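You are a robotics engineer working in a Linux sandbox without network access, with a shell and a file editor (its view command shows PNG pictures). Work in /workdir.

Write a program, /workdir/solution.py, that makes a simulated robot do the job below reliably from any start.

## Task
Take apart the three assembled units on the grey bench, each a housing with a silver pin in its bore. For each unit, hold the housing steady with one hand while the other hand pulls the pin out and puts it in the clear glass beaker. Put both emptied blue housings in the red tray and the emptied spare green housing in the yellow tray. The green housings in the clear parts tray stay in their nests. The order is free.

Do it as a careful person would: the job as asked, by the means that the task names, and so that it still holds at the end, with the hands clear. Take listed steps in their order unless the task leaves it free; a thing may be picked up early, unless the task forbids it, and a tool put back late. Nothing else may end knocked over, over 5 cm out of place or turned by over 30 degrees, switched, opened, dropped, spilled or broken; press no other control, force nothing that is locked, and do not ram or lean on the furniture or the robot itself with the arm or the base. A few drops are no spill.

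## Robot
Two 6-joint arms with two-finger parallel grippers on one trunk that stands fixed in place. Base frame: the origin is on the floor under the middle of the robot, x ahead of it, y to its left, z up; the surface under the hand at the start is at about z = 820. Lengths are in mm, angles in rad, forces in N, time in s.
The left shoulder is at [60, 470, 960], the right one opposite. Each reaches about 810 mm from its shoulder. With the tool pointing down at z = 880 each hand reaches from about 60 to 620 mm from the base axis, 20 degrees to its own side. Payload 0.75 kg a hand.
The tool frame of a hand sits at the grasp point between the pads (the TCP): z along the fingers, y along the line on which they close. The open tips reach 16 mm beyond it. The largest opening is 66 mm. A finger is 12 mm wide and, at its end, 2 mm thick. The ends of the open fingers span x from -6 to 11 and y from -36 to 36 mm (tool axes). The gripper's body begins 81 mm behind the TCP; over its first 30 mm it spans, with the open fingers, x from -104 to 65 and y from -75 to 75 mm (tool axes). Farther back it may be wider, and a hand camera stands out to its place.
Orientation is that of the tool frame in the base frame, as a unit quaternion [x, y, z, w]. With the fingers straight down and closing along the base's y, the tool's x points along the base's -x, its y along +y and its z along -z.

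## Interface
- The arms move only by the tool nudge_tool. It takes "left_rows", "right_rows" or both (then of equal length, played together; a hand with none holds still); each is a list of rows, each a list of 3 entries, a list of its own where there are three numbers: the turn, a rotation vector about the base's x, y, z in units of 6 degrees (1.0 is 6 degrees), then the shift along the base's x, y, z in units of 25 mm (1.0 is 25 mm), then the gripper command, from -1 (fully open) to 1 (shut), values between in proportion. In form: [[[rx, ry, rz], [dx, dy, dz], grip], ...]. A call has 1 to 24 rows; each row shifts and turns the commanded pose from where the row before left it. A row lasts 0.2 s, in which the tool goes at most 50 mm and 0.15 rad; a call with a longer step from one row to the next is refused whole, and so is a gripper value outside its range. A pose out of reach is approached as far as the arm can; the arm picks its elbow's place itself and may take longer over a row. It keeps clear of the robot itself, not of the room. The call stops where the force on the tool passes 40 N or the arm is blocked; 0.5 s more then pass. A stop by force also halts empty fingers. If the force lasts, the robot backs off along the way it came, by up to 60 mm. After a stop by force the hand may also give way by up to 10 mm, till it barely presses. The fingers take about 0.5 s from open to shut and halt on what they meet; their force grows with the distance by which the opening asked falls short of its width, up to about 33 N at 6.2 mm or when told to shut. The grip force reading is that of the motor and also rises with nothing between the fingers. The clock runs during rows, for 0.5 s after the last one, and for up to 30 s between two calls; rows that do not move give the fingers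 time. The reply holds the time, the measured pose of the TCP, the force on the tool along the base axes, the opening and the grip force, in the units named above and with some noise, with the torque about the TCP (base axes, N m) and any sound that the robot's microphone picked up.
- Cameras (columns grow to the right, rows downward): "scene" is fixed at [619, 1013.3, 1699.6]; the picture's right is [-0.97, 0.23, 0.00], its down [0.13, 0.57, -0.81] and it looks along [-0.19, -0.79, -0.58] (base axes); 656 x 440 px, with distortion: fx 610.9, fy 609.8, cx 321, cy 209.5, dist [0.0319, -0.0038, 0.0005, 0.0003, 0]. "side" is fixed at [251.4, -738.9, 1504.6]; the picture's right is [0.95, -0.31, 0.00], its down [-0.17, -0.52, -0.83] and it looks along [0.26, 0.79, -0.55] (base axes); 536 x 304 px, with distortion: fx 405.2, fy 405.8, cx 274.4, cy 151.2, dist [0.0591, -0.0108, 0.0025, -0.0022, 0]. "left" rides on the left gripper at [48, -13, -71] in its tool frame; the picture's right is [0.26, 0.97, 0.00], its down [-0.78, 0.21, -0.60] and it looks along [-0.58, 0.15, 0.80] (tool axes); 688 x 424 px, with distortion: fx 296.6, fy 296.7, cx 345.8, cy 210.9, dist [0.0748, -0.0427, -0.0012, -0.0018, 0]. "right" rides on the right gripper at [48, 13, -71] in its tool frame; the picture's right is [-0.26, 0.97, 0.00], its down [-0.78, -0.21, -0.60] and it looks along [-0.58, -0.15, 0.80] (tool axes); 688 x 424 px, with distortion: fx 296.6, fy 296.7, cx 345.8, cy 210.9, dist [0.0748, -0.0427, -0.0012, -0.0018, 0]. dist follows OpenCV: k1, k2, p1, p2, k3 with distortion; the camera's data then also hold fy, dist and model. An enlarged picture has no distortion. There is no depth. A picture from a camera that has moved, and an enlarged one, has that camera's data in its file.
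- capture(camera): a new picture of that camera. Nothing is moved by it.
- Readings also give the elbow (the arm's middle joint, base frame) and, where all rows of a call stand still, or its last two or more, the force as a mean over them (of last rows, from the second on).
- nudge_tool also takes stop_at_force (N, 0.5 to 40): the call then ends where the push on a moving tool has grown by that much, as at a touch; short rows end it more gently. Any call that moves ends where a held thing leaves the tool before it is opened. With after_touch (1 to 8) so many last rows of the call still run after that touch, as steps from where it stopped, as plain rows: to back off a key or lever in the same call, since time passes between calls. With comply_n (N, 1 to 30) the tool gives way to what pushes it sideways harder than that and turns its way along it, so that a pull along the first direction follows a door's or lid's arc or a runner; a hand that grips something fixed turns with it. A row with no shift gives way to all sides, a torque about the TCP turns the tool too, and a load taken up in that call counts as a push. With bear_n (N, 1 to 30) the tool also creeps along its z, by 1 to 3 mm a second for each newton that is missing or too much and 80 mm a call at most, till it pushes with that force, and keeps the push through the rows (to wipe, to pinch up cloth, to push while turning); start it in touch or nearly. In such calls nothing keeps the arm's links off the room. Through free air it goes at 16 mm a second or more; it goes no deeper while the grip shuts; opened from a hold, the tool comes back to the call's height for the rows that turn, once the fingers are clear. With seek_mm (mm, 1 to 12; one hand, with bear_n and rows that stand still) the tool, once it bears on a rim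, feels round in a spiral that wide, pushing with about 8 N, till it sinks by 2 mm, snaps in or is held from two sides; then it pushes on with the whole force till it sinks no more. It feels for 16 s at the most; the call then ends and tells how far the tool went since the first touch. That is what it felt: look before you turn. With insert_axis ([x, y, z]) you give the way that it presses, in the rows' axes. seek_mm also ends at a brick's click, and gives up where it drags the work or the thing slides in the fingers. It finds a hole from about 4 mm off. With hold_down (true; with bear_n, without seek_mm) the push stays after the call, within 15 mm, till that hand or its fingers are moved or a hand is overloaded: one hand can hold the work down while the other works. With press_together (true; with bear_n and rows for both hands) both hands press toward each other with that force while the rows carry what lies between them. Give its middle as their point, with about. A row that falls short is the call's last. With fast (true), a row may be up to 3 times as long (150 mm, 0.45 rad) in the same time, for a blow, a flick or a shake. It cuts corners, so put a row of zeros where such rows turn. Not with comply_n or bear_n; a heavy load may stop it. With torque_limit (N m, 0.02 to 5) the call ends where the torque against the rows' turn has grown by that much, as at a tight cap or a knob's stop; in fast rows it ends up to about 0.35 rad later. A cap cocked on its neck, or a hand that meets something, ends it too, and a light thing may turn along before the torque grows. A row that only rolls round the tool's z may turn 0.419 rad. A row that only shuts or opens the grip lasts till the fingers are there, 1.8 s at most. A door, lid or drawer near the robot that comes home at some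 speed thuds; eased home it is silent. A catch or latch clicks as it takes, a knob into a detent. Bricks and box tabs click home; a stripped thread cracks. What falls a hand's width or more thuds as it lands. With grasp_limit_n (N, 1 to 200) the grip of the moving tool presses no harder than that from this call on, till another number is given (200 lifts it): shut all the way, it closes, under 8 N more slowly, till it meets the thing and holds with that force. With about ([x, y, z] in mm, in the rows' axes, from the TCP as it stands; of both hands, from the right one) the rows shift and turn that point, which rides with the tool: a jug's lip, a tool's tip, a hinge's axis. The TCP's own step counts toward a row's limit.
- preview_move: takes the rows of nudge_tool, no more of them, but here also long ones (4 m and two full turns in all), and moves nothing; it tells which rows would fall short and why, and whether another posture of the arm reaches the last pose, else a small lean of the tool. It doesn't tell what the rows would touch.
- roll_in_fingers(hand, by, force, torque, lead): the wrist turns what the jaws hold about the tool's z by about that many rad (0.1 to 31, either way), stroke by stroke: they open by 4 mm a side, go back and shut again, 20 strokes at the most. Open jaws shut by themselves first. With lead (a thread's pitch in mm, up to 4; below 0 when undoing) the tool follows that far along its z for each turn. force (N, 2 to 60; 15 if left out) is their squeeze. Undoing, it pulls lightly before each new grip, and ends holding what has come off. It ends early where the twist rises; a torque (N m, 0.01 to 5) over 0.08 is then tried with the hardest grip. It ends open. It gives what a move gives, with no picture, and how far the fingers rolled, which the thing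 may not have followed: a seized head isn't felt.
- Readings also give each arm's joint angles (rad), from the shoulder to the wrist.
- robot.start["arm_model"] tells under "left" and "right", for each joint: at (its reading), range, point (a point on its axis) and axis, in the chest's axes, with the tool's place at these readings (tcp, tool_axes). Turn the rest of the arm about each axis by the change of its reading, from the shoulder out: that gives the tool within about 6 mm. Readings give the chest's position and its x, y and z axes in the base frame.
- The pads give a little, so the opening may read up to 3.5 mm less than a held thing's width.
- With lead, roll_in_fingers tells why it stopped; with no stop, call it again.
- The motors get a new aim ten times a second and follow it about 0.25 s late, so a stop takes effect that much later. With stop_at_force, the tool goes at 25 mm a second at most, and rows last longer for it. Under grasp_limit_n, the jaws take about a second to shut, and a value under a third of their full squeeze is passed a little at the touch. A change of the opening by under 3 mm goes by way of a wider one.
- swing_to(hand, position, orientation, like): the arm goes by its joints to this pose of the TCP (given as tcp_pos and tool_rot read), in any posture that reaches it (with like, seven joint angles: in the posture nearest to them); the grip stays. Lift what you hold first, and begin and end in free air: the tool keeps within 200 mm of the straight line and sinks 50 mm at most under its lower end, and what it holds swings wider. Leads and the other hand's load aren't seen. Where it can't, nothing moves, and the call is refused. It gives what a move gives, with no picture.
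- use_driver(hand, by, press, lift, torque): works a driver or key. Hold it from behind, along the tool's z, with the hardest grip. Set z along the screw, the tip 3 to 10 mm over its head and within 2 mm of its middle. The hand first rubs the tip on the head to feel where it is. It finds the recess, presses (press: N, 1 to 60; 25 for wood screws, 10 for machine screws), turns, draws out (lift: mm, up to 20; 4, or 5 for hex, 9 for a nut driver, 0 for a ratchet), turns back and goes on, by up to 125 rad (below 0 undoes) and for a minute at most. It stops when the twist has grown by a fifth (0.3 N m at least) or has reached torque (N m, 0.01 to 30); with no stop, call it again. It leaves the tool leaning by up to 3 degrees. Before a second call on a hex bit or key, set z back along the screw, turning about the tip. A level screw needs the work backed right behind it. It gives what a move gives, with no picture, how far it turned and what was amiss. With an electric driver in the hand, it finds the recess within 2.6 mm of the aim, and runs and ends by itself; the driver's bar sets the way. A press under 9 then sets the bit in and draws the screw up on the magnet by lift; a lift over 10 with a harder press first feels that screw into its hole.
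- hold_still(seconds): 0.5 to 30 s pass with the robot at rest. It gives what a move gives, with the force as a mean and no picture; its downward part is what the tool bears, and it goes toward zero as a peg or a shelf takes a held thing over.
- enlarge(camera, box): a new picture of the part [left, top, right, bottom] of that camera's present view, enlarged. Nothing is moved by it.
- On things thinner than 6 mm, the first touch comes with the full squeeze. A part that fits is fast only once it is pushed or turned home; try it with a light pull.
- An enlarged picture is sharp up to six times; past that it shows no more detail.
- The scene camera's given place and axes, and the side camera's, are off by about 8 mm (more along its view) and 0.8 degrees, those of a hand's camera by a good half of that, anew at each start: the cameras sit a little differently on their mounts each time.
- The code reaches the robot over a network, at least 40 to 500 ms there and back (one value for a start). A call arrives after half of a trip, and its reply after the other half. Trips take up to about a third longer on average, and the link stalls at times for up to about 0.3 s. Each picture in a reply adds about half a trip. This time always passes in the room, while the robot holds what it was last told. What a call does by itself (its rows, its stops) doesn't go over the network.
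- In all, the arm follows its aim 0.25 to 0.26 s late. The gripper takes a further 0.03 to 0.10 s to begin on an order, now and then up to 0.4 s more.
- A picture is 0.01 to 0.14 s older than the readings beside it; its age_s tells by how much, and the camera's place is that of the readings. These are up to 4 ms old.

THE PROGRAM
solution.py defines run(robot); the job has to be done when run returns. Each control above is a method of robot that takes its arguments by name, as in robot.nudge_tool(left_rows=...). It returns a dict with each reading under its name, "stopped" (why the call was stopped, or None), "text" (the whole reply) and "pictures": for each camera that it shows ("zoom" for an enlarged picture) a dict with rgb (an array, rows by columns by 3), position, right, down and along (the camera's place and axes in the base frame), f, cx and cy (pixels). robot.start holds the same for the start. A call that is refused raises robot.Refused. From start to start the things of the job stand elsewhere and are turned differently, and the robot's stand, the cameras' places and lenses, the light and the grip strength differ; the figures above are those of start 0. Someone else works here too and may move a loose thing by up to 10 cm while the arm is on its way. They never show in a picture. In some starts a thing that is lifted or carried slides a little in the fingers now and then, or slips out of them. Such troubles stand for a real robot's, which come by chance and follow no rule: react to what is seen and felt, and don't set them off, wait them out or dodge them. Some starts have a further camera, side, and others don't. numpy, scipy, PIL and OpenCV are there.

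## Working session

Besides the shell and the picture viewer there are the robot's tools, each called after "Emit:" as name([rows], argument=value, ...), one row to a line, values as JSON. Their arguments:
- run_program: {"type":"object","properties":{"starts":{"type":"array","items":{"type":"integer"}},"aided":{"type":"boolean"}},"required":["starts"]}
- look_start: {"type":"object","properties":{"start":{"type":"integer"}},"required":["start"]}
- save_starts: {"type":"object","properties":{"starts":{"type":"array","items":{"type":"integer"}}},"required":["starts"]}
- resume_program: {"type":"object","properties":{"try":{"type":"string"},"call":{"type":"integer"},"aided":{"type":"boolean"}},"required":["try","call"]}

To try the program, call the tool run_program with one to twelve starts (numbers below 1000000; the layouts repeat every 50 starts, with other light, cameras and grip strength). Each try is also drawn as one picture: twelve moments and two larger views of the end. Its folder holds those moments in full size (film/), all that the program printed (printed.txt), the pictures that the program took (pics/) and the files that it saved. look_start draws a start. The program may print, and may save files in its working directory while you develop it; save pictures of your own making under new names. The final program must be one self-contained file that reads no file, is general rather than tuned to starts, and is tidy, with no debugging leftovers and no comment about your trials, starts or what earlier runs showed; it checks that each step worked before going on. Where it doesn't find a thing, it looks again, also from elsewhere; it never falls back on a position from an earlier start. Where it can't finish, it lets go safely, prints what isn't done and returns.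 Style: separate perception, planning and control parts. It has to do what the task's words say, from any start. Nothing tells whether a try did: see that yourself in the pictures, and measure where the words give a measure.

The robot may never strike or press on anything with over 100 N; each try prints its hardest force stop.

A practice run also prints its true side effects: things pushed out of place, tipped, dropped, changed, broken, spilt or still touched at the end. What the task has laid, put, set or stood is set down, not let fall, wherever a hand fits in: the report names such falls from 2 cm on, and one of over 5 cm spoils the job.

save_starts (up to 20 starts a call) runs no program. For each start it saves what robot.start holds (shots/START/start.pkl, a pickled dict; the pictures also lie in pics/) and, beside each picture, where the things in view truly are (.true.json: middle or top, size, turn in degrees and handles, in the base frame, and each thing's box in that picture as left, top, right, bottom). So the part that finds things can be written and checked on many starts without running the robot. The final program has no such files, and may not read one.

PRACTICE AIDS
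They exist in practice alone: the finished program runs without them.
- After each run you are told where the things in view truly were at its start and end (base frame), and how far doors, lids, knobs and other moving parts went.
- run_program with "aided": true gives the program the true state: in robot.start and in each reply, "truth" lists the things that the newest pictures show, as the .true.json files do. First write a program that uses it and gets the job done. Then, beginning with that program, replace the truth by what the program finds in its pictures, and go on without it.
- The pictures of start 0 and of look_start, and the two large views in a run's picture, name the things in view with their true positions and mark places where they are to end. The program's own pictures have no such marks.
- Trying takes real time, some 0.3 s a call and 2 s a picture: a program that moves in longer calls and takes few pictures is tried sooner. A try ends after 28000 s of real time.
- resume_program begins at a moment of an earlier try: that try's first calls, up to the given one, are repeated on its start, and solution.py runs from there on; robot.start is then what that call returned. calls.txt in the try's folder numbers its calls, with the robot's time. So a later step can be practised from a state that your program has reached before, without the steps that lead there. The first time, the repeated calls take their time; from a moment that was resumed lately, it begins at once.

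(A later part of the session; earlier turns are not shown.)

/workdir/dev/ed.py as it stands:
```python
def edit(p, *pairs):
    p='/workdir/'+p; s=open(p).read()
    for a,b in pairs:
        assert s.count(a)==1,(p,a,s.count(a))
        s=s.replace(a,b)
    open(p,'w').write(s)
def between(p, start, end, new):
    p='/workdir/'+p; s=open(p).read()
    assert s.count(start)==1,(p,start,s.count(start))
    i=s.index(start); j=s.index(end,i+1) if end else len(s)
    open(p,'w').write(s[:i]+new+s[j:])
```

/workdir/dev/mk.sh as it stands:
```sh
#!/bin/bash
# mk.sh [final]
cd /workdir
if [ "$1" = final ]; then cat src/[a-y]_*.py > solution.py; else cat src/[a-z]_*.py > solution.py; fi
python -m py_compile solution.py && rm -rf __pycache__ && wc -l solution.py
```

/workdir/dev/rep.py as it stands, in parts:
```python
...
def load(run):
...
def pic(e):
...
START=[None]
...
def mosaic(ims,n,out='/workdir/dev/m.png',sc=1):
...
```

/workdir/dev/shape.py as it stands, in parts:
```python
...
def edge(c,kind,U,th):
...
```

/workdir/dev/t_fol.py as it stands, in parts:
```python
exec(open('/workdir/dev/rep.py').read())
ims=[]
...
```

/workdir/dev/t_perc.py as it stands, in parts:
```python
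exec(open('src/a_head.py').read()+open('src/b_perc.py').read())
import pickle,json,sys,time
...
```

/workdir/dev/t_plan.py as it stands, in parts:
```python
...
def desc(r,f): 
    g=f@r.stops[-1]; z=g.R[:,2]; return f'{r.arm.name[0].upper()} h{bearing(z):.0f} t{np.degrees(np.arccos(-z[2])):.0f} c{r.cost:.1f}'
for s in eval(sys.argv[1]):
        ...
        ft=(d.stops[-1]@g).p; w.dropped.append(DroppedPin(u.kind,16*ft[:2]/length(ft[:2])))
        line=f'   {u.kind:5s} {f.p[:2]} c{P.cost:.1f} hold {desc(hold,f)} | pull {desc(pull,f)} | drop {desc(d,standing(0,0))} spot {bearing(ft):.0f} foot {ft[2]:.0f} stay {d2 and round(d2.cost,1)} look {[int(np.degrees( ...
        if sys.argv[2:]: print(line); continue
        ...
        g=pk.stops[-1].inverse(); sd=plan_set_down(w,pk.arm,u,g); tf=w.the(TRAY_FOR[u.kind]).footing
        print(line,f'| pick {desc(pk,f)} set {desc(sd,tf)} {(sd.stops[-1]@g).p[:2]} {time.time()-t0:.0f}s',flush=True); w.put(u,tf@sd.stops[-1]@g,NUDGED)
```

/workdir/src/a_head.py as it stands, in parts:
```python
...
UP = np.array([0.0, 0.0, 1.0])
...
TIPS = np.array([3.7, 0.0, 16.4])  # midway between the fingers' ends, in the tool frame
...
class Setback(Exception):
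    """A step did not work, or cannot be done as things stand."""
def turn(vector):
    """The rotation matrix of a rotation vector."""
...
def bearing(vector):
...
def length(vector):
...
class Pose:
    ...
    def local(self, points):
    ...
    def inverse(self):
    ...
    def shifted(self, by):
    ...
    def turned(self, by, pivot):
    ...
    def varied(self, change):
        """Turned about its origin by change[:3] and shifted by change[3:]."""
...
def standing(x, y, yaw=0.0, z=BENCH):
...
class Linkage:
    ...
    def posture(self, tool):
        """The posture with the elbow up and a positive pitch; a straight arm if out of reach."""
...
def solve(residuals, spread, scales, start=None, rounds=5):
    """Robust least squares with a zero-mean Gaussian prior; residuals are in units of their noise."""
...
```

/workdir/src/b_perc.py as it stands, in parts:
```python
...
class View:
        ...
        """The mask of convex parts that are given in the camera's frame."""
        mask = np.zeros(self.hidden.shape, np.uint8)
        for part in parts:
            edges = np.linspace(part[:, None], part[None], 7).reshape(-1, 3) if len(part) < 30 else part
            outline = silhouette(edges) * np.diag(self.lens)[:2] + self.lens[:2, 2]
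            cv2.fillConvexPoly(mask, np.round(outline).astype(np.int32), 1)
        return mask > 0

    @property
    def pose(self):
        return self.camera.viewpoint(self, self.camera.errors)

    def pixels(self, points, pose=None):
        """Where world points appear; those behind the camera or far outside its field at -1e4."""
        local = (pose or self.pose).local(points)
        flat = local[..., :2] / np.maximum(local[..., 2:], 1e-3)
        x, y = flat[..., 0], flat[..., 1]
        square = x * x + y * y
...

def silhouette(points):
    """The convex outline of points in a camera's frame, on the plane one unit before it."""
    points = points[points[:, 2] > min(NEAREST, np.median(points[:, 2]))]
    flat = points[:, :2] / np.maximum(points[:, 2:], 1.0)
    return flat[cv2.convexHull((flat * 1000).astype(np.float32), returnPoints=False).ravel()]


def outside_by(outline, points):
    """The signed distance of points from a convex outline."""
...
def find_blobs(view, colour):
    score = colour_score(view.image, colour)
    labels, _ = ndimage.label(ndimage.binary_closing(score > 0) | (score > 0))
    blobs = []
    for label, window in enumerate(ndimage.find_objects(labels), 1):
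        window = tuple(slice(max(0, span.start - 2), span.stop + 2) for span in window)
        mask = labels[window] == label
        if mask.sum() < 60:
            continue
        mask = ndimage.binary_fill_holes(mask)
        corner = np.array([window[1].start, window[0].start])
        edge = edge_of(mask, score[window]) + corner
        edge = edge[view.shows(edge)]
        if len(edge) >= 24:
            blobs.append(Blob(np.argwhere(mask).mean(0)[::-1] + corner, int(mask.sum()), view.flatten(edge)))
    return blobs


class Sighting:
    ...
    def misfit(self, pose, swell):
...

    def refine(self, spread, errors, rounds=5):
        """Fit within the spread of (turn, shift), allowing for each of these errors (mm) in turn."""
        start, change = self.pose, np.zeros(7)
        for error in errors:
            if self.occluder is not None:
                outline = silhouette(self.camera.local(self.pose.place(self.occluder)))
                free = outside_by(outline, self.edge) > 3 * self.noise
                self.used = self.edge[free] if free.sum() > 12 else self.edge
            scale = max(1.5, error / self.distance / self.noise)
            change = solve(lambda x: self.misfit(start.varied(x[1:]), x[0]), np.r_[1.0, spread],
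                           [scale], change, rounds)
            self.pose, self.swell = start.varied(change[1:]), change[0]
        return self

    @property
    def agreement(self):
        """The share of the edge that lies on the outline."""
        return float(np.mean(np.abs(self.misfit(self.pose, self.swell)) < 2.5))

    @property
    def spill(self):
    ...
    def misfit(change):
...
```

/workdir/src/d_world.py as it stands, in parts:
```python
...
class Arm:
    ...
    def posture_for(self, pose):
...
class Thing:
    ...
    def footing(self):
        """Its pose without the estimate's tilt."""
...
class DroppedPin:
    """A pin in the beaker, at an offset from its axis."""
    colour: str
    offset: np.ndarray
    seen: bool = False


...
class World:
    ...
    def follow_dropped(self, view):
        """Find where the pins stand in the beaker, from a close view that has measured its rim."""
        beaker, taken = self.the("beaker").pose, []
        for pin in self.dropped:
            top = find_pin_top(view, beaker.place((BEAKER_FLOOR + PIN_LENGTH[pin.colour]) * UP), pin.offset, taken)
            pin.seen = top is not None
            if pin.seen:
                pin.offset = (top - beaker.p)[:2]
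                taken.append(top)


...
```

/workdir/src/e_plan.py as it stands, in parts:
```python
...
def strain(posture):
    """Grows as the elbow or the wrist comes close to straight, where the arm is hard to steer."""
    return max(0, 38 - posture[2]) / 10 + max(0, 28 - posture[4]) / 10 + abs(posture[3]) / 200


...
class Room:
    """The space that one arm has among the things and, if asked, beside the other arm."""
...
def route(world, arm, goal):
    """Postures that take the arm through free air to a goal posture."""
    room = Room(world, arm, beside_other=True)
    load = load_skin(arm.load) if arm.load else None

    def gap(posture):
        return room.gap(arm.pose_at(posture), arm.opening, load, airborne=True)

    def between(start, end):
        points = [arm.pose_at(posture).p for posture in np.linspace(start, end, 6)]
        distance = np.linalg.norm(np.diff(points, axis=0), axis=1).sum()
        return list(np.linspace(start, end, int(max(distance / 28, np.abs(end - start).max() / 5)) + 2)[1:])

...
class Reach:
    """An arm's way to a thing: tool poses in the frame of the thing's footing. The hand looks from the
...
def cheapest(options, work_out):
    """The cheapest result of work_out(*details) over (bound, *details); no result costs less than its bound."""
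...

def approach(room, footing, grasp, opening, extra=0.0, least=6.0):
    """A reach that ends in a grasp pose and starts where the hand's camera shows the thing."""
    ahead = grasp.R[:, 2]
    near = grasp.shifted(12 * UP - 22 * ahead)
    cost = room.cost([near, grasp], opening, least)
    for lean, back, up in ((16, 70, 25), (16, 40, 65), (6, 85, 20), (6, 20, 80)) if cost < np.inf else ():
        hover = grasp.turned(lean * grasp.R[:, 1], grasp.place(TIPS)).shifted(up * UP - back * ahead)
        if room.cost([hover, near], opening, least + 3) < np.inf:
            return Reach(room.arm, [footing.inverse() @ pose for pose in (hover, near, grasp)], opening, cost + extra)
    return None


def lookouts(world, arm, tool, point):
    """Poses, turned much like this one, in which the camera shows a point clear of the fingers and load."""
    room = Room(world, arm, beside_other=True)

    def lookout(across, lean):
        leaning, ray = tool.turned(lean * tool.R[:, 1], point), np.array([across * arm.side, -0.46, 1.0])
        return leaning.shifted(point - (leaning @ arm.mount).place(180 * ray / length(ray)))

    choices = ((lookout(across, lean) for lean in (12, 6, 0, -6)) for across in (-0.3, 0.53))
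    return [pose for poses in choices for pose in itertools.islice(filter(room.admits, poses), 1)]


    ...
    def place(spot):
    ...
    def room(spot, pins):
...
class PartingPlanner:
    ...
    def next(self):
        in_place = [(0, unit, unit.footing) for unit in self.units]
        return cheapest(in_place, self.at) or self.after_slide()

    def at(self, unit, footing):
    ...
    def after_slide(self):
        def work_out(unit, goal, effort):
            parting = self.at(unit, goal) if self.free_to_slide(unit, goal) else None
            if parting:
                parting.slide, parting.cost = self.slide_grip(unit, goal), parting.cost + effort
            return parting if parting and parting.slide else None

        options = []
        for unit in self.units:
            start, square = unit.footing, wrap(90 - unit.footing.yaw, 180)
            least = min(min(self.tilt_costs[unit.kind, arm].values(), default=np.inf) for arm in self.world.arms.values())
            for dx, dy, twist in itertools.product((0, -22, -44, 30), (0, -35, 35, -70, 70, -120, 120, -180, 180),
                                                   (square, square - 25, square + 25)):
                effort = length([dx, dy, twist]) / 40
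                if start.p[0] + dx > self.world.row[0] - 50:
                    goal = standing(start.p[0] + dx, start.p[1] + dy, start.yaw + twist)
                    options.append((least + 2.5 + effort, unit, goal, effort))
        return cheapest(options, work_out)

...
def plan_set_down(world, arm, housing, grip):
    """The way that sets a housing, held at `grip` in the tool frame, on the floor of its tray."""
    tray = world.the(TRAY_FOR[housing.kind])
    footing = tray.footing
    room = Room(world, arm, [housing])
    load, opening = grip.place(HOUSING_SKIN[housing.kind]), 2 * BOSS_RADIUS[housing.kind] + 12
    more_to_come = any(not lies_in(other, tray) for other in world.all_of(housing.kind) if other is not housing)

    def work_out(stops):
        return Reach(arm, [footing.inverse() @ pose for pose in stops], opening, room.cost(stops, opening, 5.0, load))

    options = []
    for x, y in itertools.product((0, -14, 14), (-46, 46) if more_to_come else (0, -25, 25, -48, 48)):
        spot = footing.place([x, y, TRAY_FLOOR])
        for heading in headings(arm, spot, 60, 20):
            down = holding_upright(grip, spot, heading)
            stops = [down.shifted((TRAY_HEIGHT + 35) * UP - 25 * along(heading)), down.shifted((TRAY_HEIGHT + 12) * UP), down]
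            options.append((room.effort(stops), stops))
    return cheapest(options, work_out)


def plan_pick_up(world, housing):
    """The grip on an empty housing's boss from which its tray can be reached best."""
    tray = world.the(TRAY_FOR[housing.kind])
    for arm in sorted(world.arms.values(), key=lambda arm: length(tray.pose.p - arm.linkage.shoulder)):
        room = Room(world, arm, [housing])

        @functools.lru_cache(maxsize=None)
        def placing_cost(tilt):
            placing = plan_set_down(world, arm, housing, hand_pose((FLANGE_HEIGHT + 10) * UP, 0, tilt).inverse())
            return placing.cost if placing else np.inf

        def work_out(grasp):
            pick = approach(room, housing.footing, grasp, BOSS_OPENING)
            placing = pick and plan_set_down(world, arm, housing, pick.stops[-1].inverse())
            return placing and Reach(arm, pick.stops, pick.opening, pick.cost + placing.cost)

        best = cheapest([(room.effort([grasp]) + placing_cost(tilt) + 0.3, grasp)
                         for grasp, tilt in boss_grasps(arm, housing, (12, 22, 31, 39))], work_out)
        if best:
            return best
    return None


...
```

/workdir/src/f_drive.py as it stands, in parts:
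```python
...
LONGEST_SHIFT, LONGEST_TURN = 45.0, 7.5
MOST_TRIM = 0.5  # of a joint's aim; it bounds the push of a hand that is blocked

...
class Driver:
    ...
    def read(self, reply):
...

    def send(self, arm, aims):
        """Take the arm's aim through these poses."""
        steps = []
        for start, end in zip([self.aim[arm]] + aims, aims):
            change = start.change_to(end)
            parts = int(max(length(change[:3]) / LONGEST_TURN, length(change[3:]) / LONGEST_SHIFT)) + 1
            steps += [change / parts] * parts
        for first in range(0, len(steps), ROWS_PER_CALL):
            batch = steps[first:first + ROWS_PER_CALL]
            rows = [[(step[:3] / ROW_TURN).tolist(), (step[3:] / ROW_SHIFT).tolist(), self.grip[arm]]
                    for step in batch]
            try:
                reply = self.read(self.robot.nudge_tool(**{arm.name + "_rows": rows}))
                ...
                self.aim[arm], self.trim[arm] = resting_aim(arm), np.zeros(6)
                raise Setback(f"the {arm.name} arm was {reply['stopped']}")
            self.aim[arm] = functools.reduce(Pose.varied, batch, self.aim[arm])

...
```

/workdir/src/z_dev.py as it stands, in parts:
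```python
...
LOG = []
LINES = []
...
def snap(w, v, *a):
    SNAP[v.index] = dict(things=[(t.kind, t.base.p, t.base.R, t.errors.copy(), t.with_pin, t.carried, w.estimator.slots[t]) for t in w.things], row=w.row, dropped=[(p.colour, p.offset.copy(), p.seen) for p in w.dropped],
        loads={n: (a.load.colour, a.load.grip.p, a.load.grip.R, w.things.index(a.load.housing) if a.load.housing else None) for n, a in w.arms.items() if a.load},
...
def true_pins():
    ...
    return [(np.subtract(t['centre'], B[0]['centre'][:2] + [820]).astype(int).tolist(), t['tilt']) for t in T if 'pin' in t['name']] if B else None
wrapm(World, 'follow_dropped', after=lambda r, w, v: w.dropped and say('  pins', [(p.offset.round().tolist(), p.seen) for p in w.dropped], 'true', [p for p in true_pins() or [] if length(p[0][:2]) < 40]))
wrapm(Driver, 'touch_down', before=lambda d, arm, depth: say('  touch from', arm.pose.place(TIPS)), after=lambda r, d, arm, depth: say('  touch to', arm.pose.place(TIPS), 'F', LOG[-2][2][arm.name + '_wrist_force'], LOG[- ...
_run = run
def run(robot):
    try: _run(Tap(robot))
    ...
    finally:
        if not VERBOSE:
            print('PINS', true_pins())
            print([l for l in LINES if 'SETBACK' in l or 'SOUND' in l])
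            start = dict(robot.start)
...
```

View /workdir/dev/m.png

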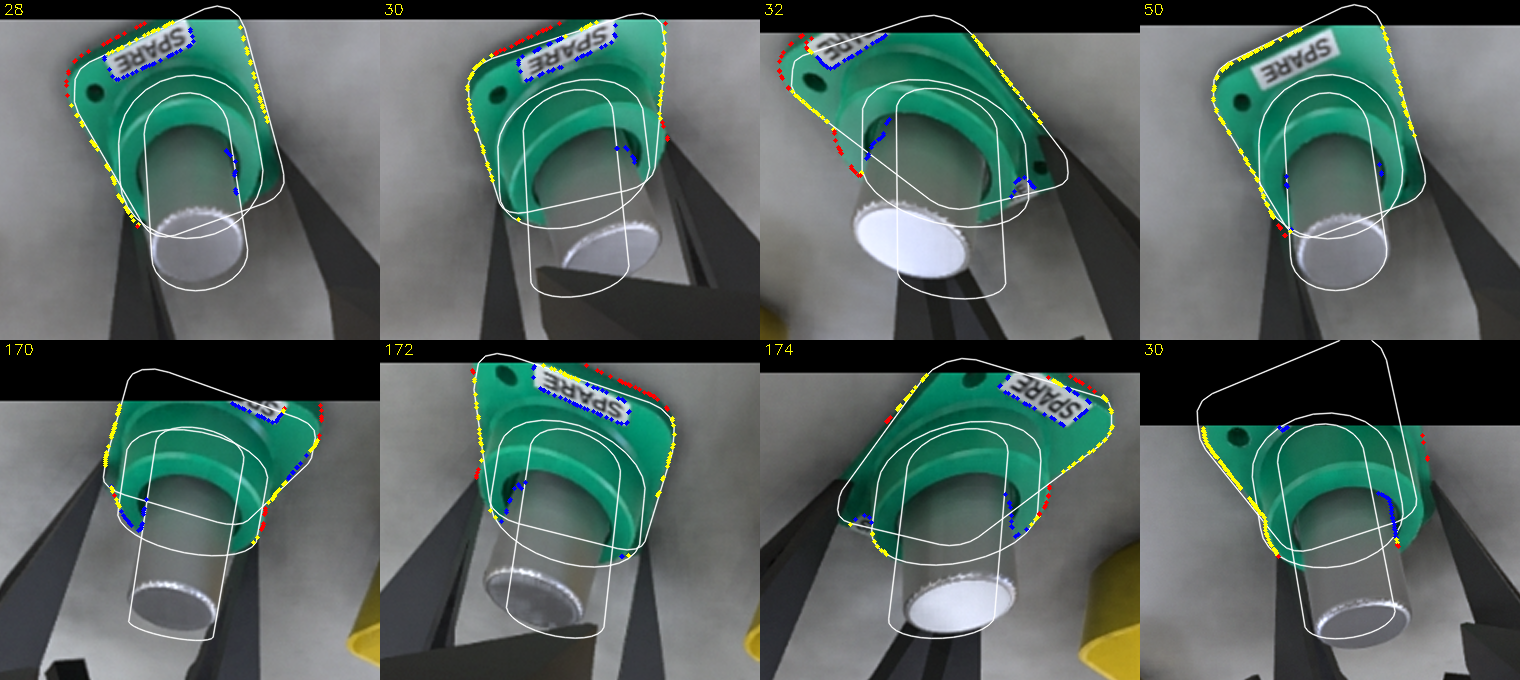

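```bash
cd /workdir && export OMP_NUM_THREADS=1 && python - <<'E'
import sys; sys.path.insert(0,'dev')
from ed import *
between('src/b_perc.py',"    def refine(self","    @property\n    def agreement",'''    def refine(self, spread, errors, rounds=5):
        """Fit within the spread of (turn, shift), allowing for each of these errors (mm) in turn.

        While the error is large, only the outermost points count: labels and shadows leave edges inside.
        """
        start, change = self.pose, np.zeros(7)
        outermost = outside_by(convex_outline(self.edge), self.edge) > -1.5 / self.distance
        for error in errors:
            usable = outermost | (error == 0)
            if self.occluder is not None:
                outline = silhouette(self.camera.local(self.pose.place(self.occluder)))
                usable &= outside_by(outline, self.edge) > 3 * self.noise
            self.used = self.edge[usable] if usable.sum() > 12 else self.edge
            scale = max(1.5, error / self.distance / self.noise)
            change = solve(lambda x: self.misfit(start.varied(x[1:]), x[0]), np.r_[1.0, spread],
                           [scale], change, rounds)
            self.pose, self.swell = start.varied(change[1:]), change[0]
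        return self

''')
edit('src/b_perc.py',('''def silhouette(points):''','''def convex_outline(flat):
    return flat[cv2.convexHull((flat * 1000).astype(np.float32), returnPoints=False).ravel()]


def silhouette(points):'''),('''    flat = points[:, :2] / np.maximum(points[:, 2:], 1.0)
    return flat[cv2.convexHull((flat * 1000).astype(np.float32), returnPoints=False).ravel()]
''','''    return convex_outline(points[:, :2] / np.maximum(points[:, 2:], 1.0))
'''),
('''        mask = ndimage.binary_fill_holes(mask)
        corner = np.array([window[1].start, window[0].start])
''','''        corner = np.array([window[1].start, window[0].start])
        framed = np.pad(mask, 1)
        framed[0] = corner[1] == 0  # a hole that the picture's top cuts is still a hole
        mask = ndimage.binary_fill_holes(framed)[1:-1, 1:-1]
'''))
edit('src/e_plan.py',("def approach(room, footing, grasp, opening, extra=0.0, least=6.0):","def approach(room, footing, grasp, opening, extra=0.0, least=6.0):"),
("""    ahead = grasp.R[:, 2]
    near""","""    ahead, standoff = grasp.R[:, 2], max(0, grasp.place(TIPS)[2] - footing.p[2] - 10)
    near"""),(".shifted(up * UP - back * ahead)",".shifted(up * UP - (back + standoff) * ahead)"),
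("def lookouts(world, arm, tool, point):","def lookouts(world, arm, tool, point):"),
("np.array([across * arm.side, -0.46, 1.0])","np.array([across * arm.side, row, 1.0])"),
("""    room = Room(world, arm, beside_other=True)

    def lookout""","""    room, row = Room(world, arm, beside_other=True), -0.46 if arm.load else -0.34

    def lookout"""),
("    return max(0, 38 - posture[2]) / 10 + max","    return max(0, 40 - posture[2]) / 10 + max(0, 34 - posture[2]) / 2 + max"),
("itertools.product((0, -14, 14), (-46, 46) if more_to_come","itertools.product((0, -12, 12, -21, 21), (-46, 46) if more_to_come"),
("(12, 22, 31, 39)","(12, 22, 31, 39, 45)"))
edit('dev/t_plan.py',("return f'{r.arm.name[0].upper()} h{bearing(z):.0f} t{np.degrees(np.arccos(-z[2])):.0f} c{r.cost:.1f}'","return f'{r.arm.name[0].upper()} t{np.degrees(np.arccos(-z[2])):.0f} e{min(r.arm.posture_for(f@p)[2] for p in list(r.stops)+list(r.exits)):.0f}'"),
("desc(d,standing(0,0))","desc(d,standing(*B[:2]))"),(" spot {bearing(ft):.0f} foot {ft[2]:.0f} stay {d2 and round(d2.cost,1)} look {[int(np.degrees(np.arccos(-p.R[2,2]))) for p in L]} {time.time()-t0:.0f}s"," f{ft[2]:.0f} {\"\" if d2 else \"GO\"} L{len(L)}"),("{f.p[:2]} c{P.cost:.1f} ",""),(" {(sd.stops[-1]@g).p[:2]} {time.time()-t0:.0f}s",""))
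E
python dev/t_fol.py green 018_start4:28,30,32,50 018_start7:170,172,174 018_start3:30 2>&1 | tail -8 | cut -c1-200
(timeout 570 python dev/t_plan.py "range(0,15)" > dev/p0.txt 2>&1 &) ; timeout 540 python dev/t_plan.py "range(15,30)" > dev/p1.txt 2>&1; sleep 10; cat dev/p0.txt dev/p1.txt | grep -E "beaker| e[12][0-9]| e3[0-2]|GO|NO|STUCK|slide|L[01]" | cut -c1-150
```

```text
018_start4 28 green [6343] 397 err 12.1 spill 0.05 agr 0.89 cov 0.62 [ 2.3  1.3  0.6 -2.3 -4.   1.2] doubt [1.1 1.1 3.  3.6 3.5 2.3] gaps [-22.6 -11.   -1.8   2.9   5.5   5.6] True
018_start4 30 green [7713] 384 err 11.4 spill 0.00 agr 0.89 cov 0.56 [-1.  -1.5  0.8 -0.  -3.6 -1.6] doubt [1.1 1.1 3.  3.4 3.4 2.1] gaps [-19.5 -10.2  -0.9   1.4   5.2   5.4] True
018_start4 32 green [8373] 438 err 11.2 spill 0.00 agr 0.77 cov 0.44 [ 1.9 -2.1  3.1  4.3 -0.4 -5.8] doubt [1.1 1.1 3.  3.4 3.3 1.8] gaps [-25.3 -13.7  -1.3   0.7   2.7   2.9] True
018_start4 50 green [6416] 388 err 11.7 spill 0.06 agr 0.90 cov 0.62 [ 1.6  1.3 -0.3  0.2 -2.8  0.7] doubt [1.1 1.1 3.  3.5 3.5 2.1] gaps [-19.8  -7.4  -0.1   1.3   4.    4.1] True
018_start7 170 green [5685] 291 err 11.4 spill 0.00 agr 0.98 cov 0.50 [ 3.7  1.   1.9  1.3  1.5 -0.1] doubt [1.1 1.1 3.  3.4 3.4 1.9] gaps [-16.   -6.8  -1.4   1.3   2.2   2.7] True
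018_start7 172 green [7725] 381 err 10.9 spill 0.00 agr 0.92 cov 0.62 [ 2.2 -2.3  1.1  0.9  3.5  0.2] doubt [1.  1.1 3.  3.3 3.3 1.8] gaps [-18.9  -9.1  -0.5   0.8   2.8   2.8] True
018_start7 174 green [9484] 419 err 10.8 spill 0.03 agr 0.77 cov 0.50 [ 2.1 -0.   1.1  0.7  3.6 -0.2] doubt [1.  1.  3.  3.2 3.3 1.7] gaps [-21.9  -9.5  -2.4   0.7   6.8   7.4] True
018_start3 30 green [8913] 305 err 6.0 spill 0.00 agr 1.00 cov 0.38 [ 1.   1.6  1.1 -0.5 -0.5  1.2] doubt [1.  0.8 0.6 1.2 1.6 1.5] gaps [-16.1 -11.5  -0.    0.2   0.8   0.8] True
0 beaker [569.   1.] [692, 693]
   blue  hold R t46 e107 | pull L t47 e44 | drop L t50 e40 f44  L2 | pick R t31 e88 set R t31 e41
   green hold R t46 e60 | pull L t62 e112 | drop L t56 e43 f62  L2 | pick L t12 e67 set L t12 e64
1 beaker [587.  35.] [683, 729]
   blue  hold R t46 e102 | pull L t42 e53 | drop L t45 e36 f42  L2 | pick R t31 e78 set R t31 e38
   green hold R t46 e43 | pull L t62 e110 | drop L t56 e47 f62  L2 | pick L t22 e90 set L t22 e42
2 beaker [564.  32.] [667, 711]
   blue  hold R t46 e102 | pull L t42 e53 | drop L t45 e44 f42  L2 | pick R t22 e79 set R t22 e37
   green hold R t46 e43 | pull L t57 e108 | drop L t53 e59 f62  L2 | pick L t12 e78 set L t12 e65
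3 beaker [485.   1.] [632, 634]
   green hold L t46 e103 | pull R t42 e49 | drop R t45 e59 f50  L2 | pick L t12 e67 set L t12 e44
   blue  hold R t46 e107 | pull L t42 e30 | drop L t50 e54 f44  L2 | pick R t12 e76 set R t12 e51
4 beaker [529. -55.] [703, 626]
5 beaker [555. -60.] [725, 642]
   blue  hold R t46 e101 | pull L t62 e35 | drop L t70 e37 f54  L2 | pick R t12 e75 set R t12 e38
6 beaker [553.  -8.] [686, 675]
   green hold L t46 e100 | pull R t42 e38 | drop R t45 e42 f50  L2 | pick L t12 e55 set L t12 e43
   blue  hold L t46 e31 | pull R t42 e88 | drop R t41 e42 f52  L2 | pick R t12 e65 set R t12 e56
7 beaker [644.  37.] [727, 773]
   green hold R t46 e33 | pull L t62 e109 | drop L t54 e37 f62  L2 | pick L t12 e67 set L t12 e56
8 beaker [507.  22.] [632, 664]
   green hold L t46 e108 | pull R t42 e33 | drop R t45 e47 f50  L2 | pick L t12 e78 set L t12 e45
   blue  hold R t46 e102 | pull L t42 e53 | drop L t50 e54 f44  L2 | pick R t31 e78 set R t31 e40
9 beaker [639.  15.] [736, 755]
   blue  hold R t46 e102 | pull L t57 e76 | drop L t54 e35 f50  L2 | pick R t12 e64 set R t12 e61
   blue  hold R t46 e80 | pull L t57 e101 | drop L t58 e35 f52  L2 | pick R t22 e41 set R t22 e50
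   green hold R t46 e43 | pull L t57 e108 | drop L t64 e34 f60  L2 | pick L t12 e78 set L t12 e51
10 beaker [513.   1.] [651, 653]
   blue  hold L t46 e76 | pull R t42 e67 | drop R t37 e52 f50  L1 | pick R t22 e47 set R t22 e52
11 beaker [574. -46.] [728, 666]
   green hold L t46 e103 | pull R t42 e49 | drop R t45 e41 f50  L2 | pick L t22 e81 set L t22 e56
12 beaker [491. -45.] [671, 605]
   green hold L t46 e103 | pull R t42 e49 | drop R t45 e50 f50  L2 | pick L t12 e67 set L t12 e64
   blue  hold R t46 e107 | pull L t47 e44 | drop L t53 e44 f48  L2 | pick R t12 e76 set R t12 e44
13 beaker [642.  10.] [741, 754]
14 beaker [528.  89.] [603, 729]
15 beaker [494. -53.] [679, 601]
   blue  hold R t46 e101 | pull L t62 e35 | drop L t59 e48 f52  L2 | pick R t22 e87 set R t22 e45
   slide green [410.  60.] -> [388.  95.] -90 L t15 e45 25s
16 beaker [624.  -8.] [739, 729]
17 beaker [584.   2.] [702, 704]
   green hold L t46 e108 | pull R t47 e47 | drop R t50 e35 f54  L2 | pick L t12 e78 set L t12 e56
   blue  hold R t46 e102 | pull L t47 e62 | drop L t55 e34 f46  L2 | pick R t12 e64 set R t12 e47
18 beaker [635.  24.] [727, 757]
   blue  hold R t46 e102 | pull L t52 e67 | drop L t55 e34 f48  L2 | pick R t12 e64 set R t12 e56
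   blue  hold R t46 e80 | pull L t57 e101 | drop L t49 e37 f52  L2 | pick R t22 e41 set R t22 e40
   green hold R t46 e43 | pull L t62 e110 | drop L t60 e37 f64  L2 | pick L t12 e78 set L t12 e71
19 beaker [504. -19.] [660, 632]
   green hold L t46 e103 | pull R t42 e49 | drop R t45 e60 f50  L2 | pick L t12 e67 set L t12 e52
   blue  hold R t46 e107 | pull L t42 e30 | drop L t50 e42 f44  L2 | pick R t12 e76 set R t12 e70
20 beaker [506.  35.] [622, 673]
   blue  hold R t46 e91 | pull L t42 e30 | drop L t50 e58 f44  L2 | pick R t31 e69 set R t31 e46
   blue  hold R t46 e69 | pull L t52 e84 | drop L t44 e50 f50  L1 | pick R t31 e50 set R t31 e53
21 beaker [583.  58.] [665, 743]
   blue  hold R t46 e91 | pull L t42 e30 | drop L t45 e45 f42  L2 | pick R t39 e74 set R t39 e39
   blue  hold R t46 e69 | pull L t42 e73 | drop L t37 e45 f50  L2 | pick R t22 e23 set R t22 e41
   green hold R t46 e33 | pull L t62 e109 | drop L t57 e54 f62  L2 | pick L t12 e67 set L t12 e51
22 beaker [625.  16.] [724, 745]
   green hold L t46 e81 | pull R t57 e49 | drop R t54 e34 f60  L2 | pick L t31 e73 set L t31 e28
23 beaker [561. -48.] [720, 654]
   blue  hold L t46 e51 | pull R t42 e68 | drop R t36 e51 f50  L2 | pick R t12 e18 set R t12 e43
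   slide blue [ 460. -200.] -> [ 438. -165.] -90 R t15 e67 21s
24 beaker [624. -12.] [741, 726]
   blue  hold L t46 e31 | pull R t62 e101 | drop R t60 e36 f52  L1 | pick R t22 e80 set R t22 e49
25 beaker [674. -68.] [816, 733]
   blue  hold L t46 e60 | pull R t57 e101 | drop R t50 e37 f52  L2 | pick R t12 e42 set R t12 e56
   blue  hold L t46 e22 | pull R t57 e115 | drop R t59 e34 f52  L2 | pick R t22 e87 set R t22 e43
26 beaker [621. -21.] [745, 718]
   blue  hold L t46 e72 | pull R t62 e95 | drop R t54 e41 f52  L1 | pick R t12 e40 set R t12 e57
   blue  hold L t46 e31 | pull R t62 e101 | drop R t58 e41 f52  L2 | pick R t22 e80 set R t22 e44
27 beaker [501.   9.] [637, 651]
   blue  hold L t46 e79 | pull R t42 e71 | drop R t45 e51 f42  L1 | pick R t12 e41 set R t12 e36
   slide green [410. 110.] -> [366. 110.] -90 L t15 e60 39s
28 beaker [664. -80.] [816, 719]
   blue  hold L t46 e71 | pull R t62 e111 | drop R t54 e41 f52  L2 | pick R t12 e56 set R t12 e70
   blue  hold L t46 e28 | pull R t62 e120 | drop R t59 e41 f52  L2 | pick R t12 e85 set R t12 e58
29 beaker [611.  38.] [700, 749]
   green hold R t46 e33 | pull L t62 e109 | drop L t58 e50 f62  L2 | pick L t22 e81 set L t22 e48
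```

```bash
cd /workdir && export OMP_NUM_THREADS=1 && python - <<'E'
import sys; sys.path.insert(0,'dev')
from ed import *
between('src/e_plan.py',"def approach(","def lookouts(",'''def approach(room, footing, grasp, opening, extra=0.0, least=6.0):
    """A reach that ends in a grasp pose and starts where the hand's camera shows the thing."""
    ahead, standoff = grasp.R[:, 2], max(0, grasp.place(TIPS)[2] - footing.p[2] - 10)
    near = grasp.shifted(12 * UP - 22 * ahead)
    cost = room.cost([near, grasp], opening, least)

    def work_out(hover, effort):
        if room.cost([hover, near], opening, least + 3) < np.inf:
            stops = [footing.inverse() @ pose for pose in (hover, near, grasp)]
            return Reach(room.arm, stops, opening, effort + extra)
        return None

    options = []
    for rank, (lean, back, up) in enumerate(((16, 70, 25), (8, 80, 22), (16, 40, 65), (0, 85, 15), (6, 20, 80))):
        hover = grasp.turned(lean * grasp.R[:, 1], grasp.place(TIPS)).shifted(up * UP - (back + standoff) * ahead)
        effort = max(cost, room.effort([hover])) + 0.3 * rank
        options.append((effort + extra, hover, effort))
    return cheapest(options, work_out)


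''')
edit('src/e_plan.py',("""        in_place = [(0, unit, unit.footing) for unit in self.units]
        return cheapest(in_place, self.at) or self.after_slide()
""","""        in_place = cheapest([(0, unit, unit.footing) for unit in self.units], self.at)
        if in_place and in_place.cost < self.least_cost(in_place.unit) + 7:
            return in_place
        return min(filter(None, (in_place, self.after_slide())), key=lambda parting: parting.cost, default=None)

    def least_cost(self, unit):
        return min((cost for arm in self.world.arms.values() for cost in self.tilt_costs[unit.kind, arm].values()),
                   default=np.inf)
"""),
("""            least = min(min(self.tilt_costs[unit.kind, arm].values(), default=np.inf) for arm in self.world.arms.values())
""",""),("options.append((least + 2.5 + effort, unit, goal, effort))","options.append((self.least_cost(unit) + 2.5 + effort, unit, goal, effort))"),
("effort = length([dx, dy, twist]) / 40","effort = 2 + length([dx, dy, twist]) / 40"))
E
(timeout 570 python dev/t_plan.py "range(0,15)" > dev/p0.txt 2>&1 &) ; timeout 560 python dev/t_plan.py "range(15,30)" > dev/p1.txt 2>&1; sleep 10; cat dev/p0.txt dev/p1.txt | awk '/beaker/{s=$1} / e[12][0-9] | e3[01] | e[12][0-9]$| e3[01]$|GO|NO|STUCK|slide|L0|Error/{print s, $0}' | cut -c1-150; grep -c beaker dev/p0.txt dev/p1.txt
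```

```text
15    slide green [410.  60.] -> [388.  95.] -90 L t15 e45 28s
22    green hold L t46 e81 | pull R t57 e49 | drop R t54 e34 f60  L2 | pick L t31 e73 set L t31 e28
23    slide blue [ 460. -200.] -> [ 438. -165.] -90 R t15 e67 21s
25    slide blue [ 410. -200.] -> [ 410. -165.] -90 R t15 e79 10s
27    slide green [410. 110.] -> [366. 110.] -90 L t15 e60 25s
dev/p0.txt:15
dev/p1.txt:15
```

```bash
cd /workdir && export OMP_NUM_THREADS=1 && for r in 0 3 4 7 8 9; do grep "pins" runs/018_start$r/trace.txt | sed -E 's/\.0//g; s/True/T/g; s/False/F/g; s/, /,/g; s/ +pins//' | awk -v r=$r 'NR%2==1{print r, $0}'; done; cat > dev/t_cu.py <<'E'
exec(open('/workdir/dev/rep.py').read())
ims=[]
for a in sys.argv[1:]:
    r,idx=a.split(':'); start,log,snap=load(r); START[0]=start
    for i in map(int,idx.split(',')):
        im=pic(log[i-1][2])['rgb'][...,::-1].copy(); h,w=im.shape[:2]; im=cv2.resize(im[h//8:-h//8,w//2-h*3//10:w//2+h*3//10],(250,312),interpolation=cv2.INTER_AREA); cv2.putText(im,r[4:]+' '+str(i),(3,14),0,0.5,(0,255,255),1); ims.append(im)
mosaic(ims,6)
E
python dev/t_cu.py $(for r in 0 3 4 7 8 9; do echo -n "018_start$r:"; grep "pins" runs/018_start$r/trace.txt | sed -E 's/^\[([0-9]+).*/\1/' | awk '{a[NR]=$1} END{print a[1]","a[int(NR/2)+1]","a[NR]}'; done)
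```

```text
0 [57] [([8,-13],T)] true [([7,-15,32],0)]
0 [119] [([12,-10],T),([-18,-1],T)] true [([10,-13,32],0),([-19,-3,32],0)]
0 [183] [([11,-10],T),([-19,-1],T),([-1,21],T)] true [([9,-13,32],0),([-18,-3,32],0)]
3 [62] [([-11,9],T)] true [([-10,6,28],0)]
3 [124] [([-17,7],T),([13,5],T)] true [([14,0,32],0),([-16,4,28],0)]
3 [190] [([-19,10],T),([13,6],T),([-7,-15],T)] true [([-7,-18,32],0),([15,1,32],0),([-16,5,28],0)]
4 [79] [([5,8],F)] true [([5,-2,17],90)]
4 [137] [([-14,18],T),([-16,-3],F)] true [([-14,10,32],0),([6,-6,16],90)]
4 [209] [([-14,18],T),([-18,-4],T),([15,15],T)] true [([13,-13,57],5),([-13,9,32],0)]
4 [237] [([-13,18],T),([-18,-5],T),([14,15],T)] true [([13,-13,57],5),([-13,9,32],0)]
7 [63] [([17,9],T)] true [([16,5,32],0)]
7 [92] [([17,10],T)] true [([16,5,32],0)]
7 [159] [([16,4],T),([-8,21],T)] true [([16,3,32],0),([-8,18,32],0)]
7 [227] [([16,4],T),([-8,22],T),([-15,-7],T)] true [([17,3,32],0),([-7,18,32],0),([-15,-8,28],0)]
8 [62] [([6,12],T)] true []
8 [121] [([7,14],T),([10,-12],T)] true [([7,-15,32],0)]
8 [180] [([8,17],T),([12,-10],T),([-18,2],T)] true [([11,-13,32],0),([-18,1,32],0)]
9 [63] [([18,-1],T)] true [([19,1,32],0)]
9 [123] [([17,-2],T),([-10,12],T)] true [([20,0,32],0),([-8,14,32],0)]
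9 [181] [([19,-3],T),([-10,11],T),([-4,-19],T)] true [([19,2,32],0),([-8,15,32],0),([-3,-17,28],0)]
```

View /workdir/dev/m.png

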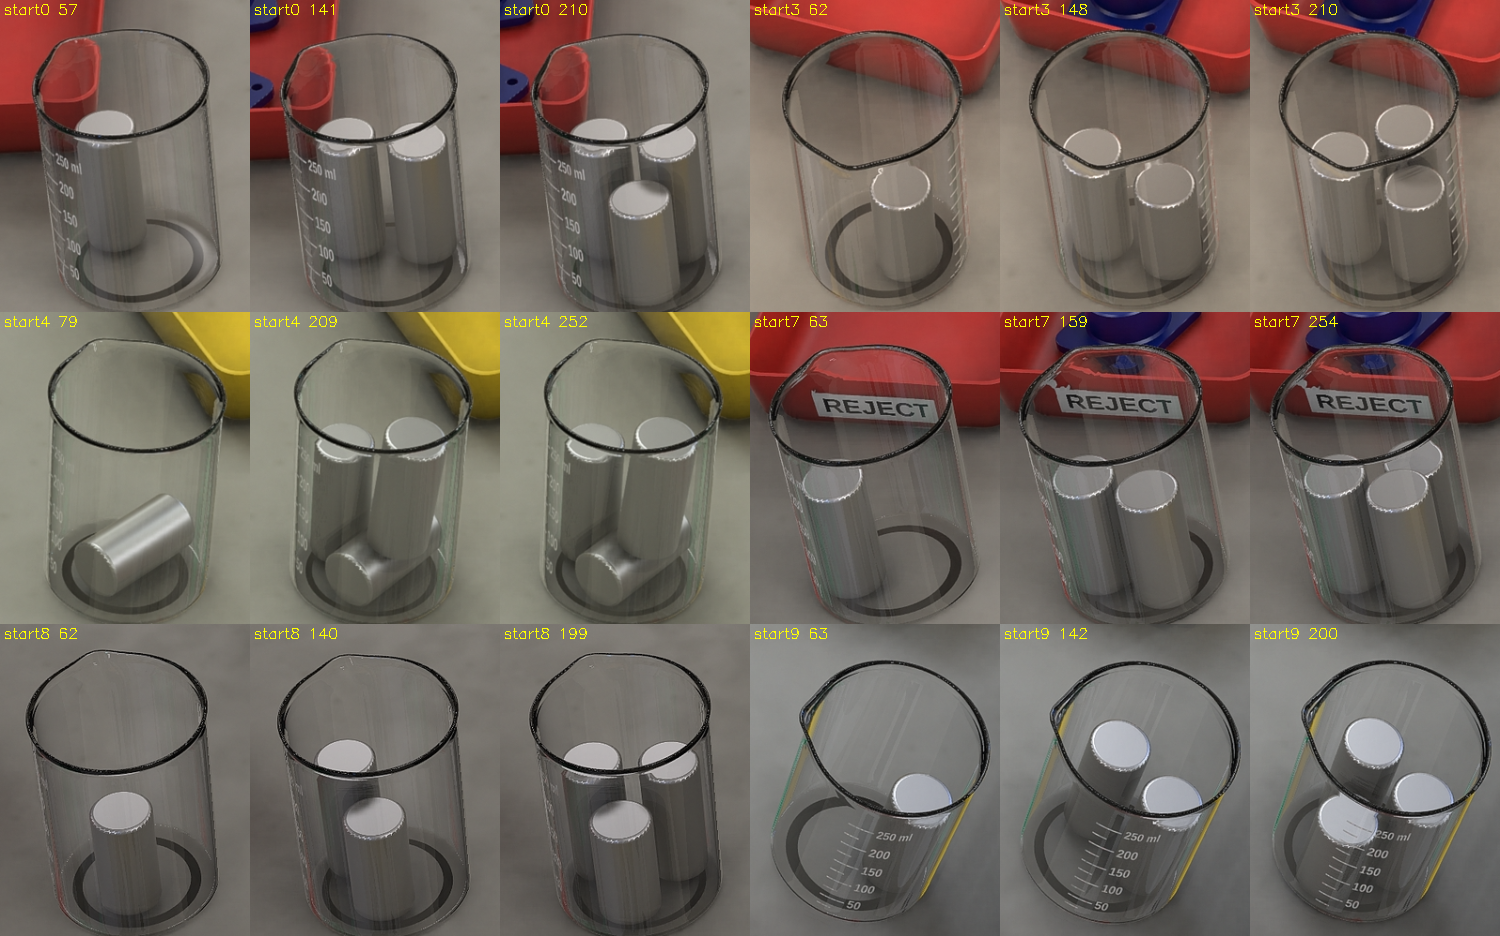

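```bash
cd /workdir && export OMP_NUM_THREADS=1 && python - <<'E'
import sys; sys.path.insert(0,'dev')
from ed import *
edit('src/f_drive.py',("    def send(self, arm, aims):","    def send(self, arm, aims, restarts=2):"),
("""                raise Setback(f"the {arm.name} arm was {reply['stopped']}")
""","""                if restarts and "force" in reply["stopped"] and arm.posture[2] < STRETCHED:
                    reached = np.argmin([length(aim.p - self.aim[arm].p) for aim in aims])
                    self.send(arm, aims[reached:], restarts - 1)
                    return
                raise Setback(f"the {arm.name} arm was {reply['stopped']}")
"""),
("MOST_TRIM = 0.5","STRETCHED = 35.0  # with the elbow bent less than this, friction alone can read as a stopping force\nMOST_TRIM = 0.5"))
edit('src/d_world.py',("    seen: bool = False\n","    hidden: bool = False  # its top did not show when it was last looked for\n"),
("        for pin in self.dropped:\n","        for pin in sorted(self.dropped, key=lambda pin: pin.hidden):\n"),
("""            pin.seen = top is not None
            if pin.seen:
""","""            pin.hidden = top is None
            if not pin.hidden:
"""))
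edit('src/z_dev.py',("p.offset.copy(), p.seen","p.offset.copy(), p.hidden"),("(p.offset.round().tolist(), p.seen)","(p.offset.round().tolist(), not p.hidden)"),
("            print('PINS', true_pins())\n","            print('PINS', last_pins())\n"),
("print([l for l in LINES if 'SETBACK' in l or 'SOUND' in l])","print([l[:90] for l in LINES if 'SETBACK' in l or 'SOUND' in l or 'STOP' in l])"),
("_run = run\n","""def last_pins():
    out = {}
    for name, kw, e in LOG[::-1]:
        T = isinstance(e, dict) and e.get('truth') or []; B = [t for t in T if t['name'] == 'lab beaker']
        for kind, count in (('aluminium pin', 2), ('short aluminium pin', 1)):
            P = [t for t in T if t['name'] == kind]
            if B and len(P) == count and kind not in out: out[kind] = [f"r{length(np.subtract(t['centre'], B[0]['centre'])[:2]):.0f} z{t['centre'][2] - 820:.0f} t{t['tilt']}" for t in P]
    return sum(out.values(), [])
_run = run
"""))
E
dev/mk.sh
```

```text
2065 solution.py
```

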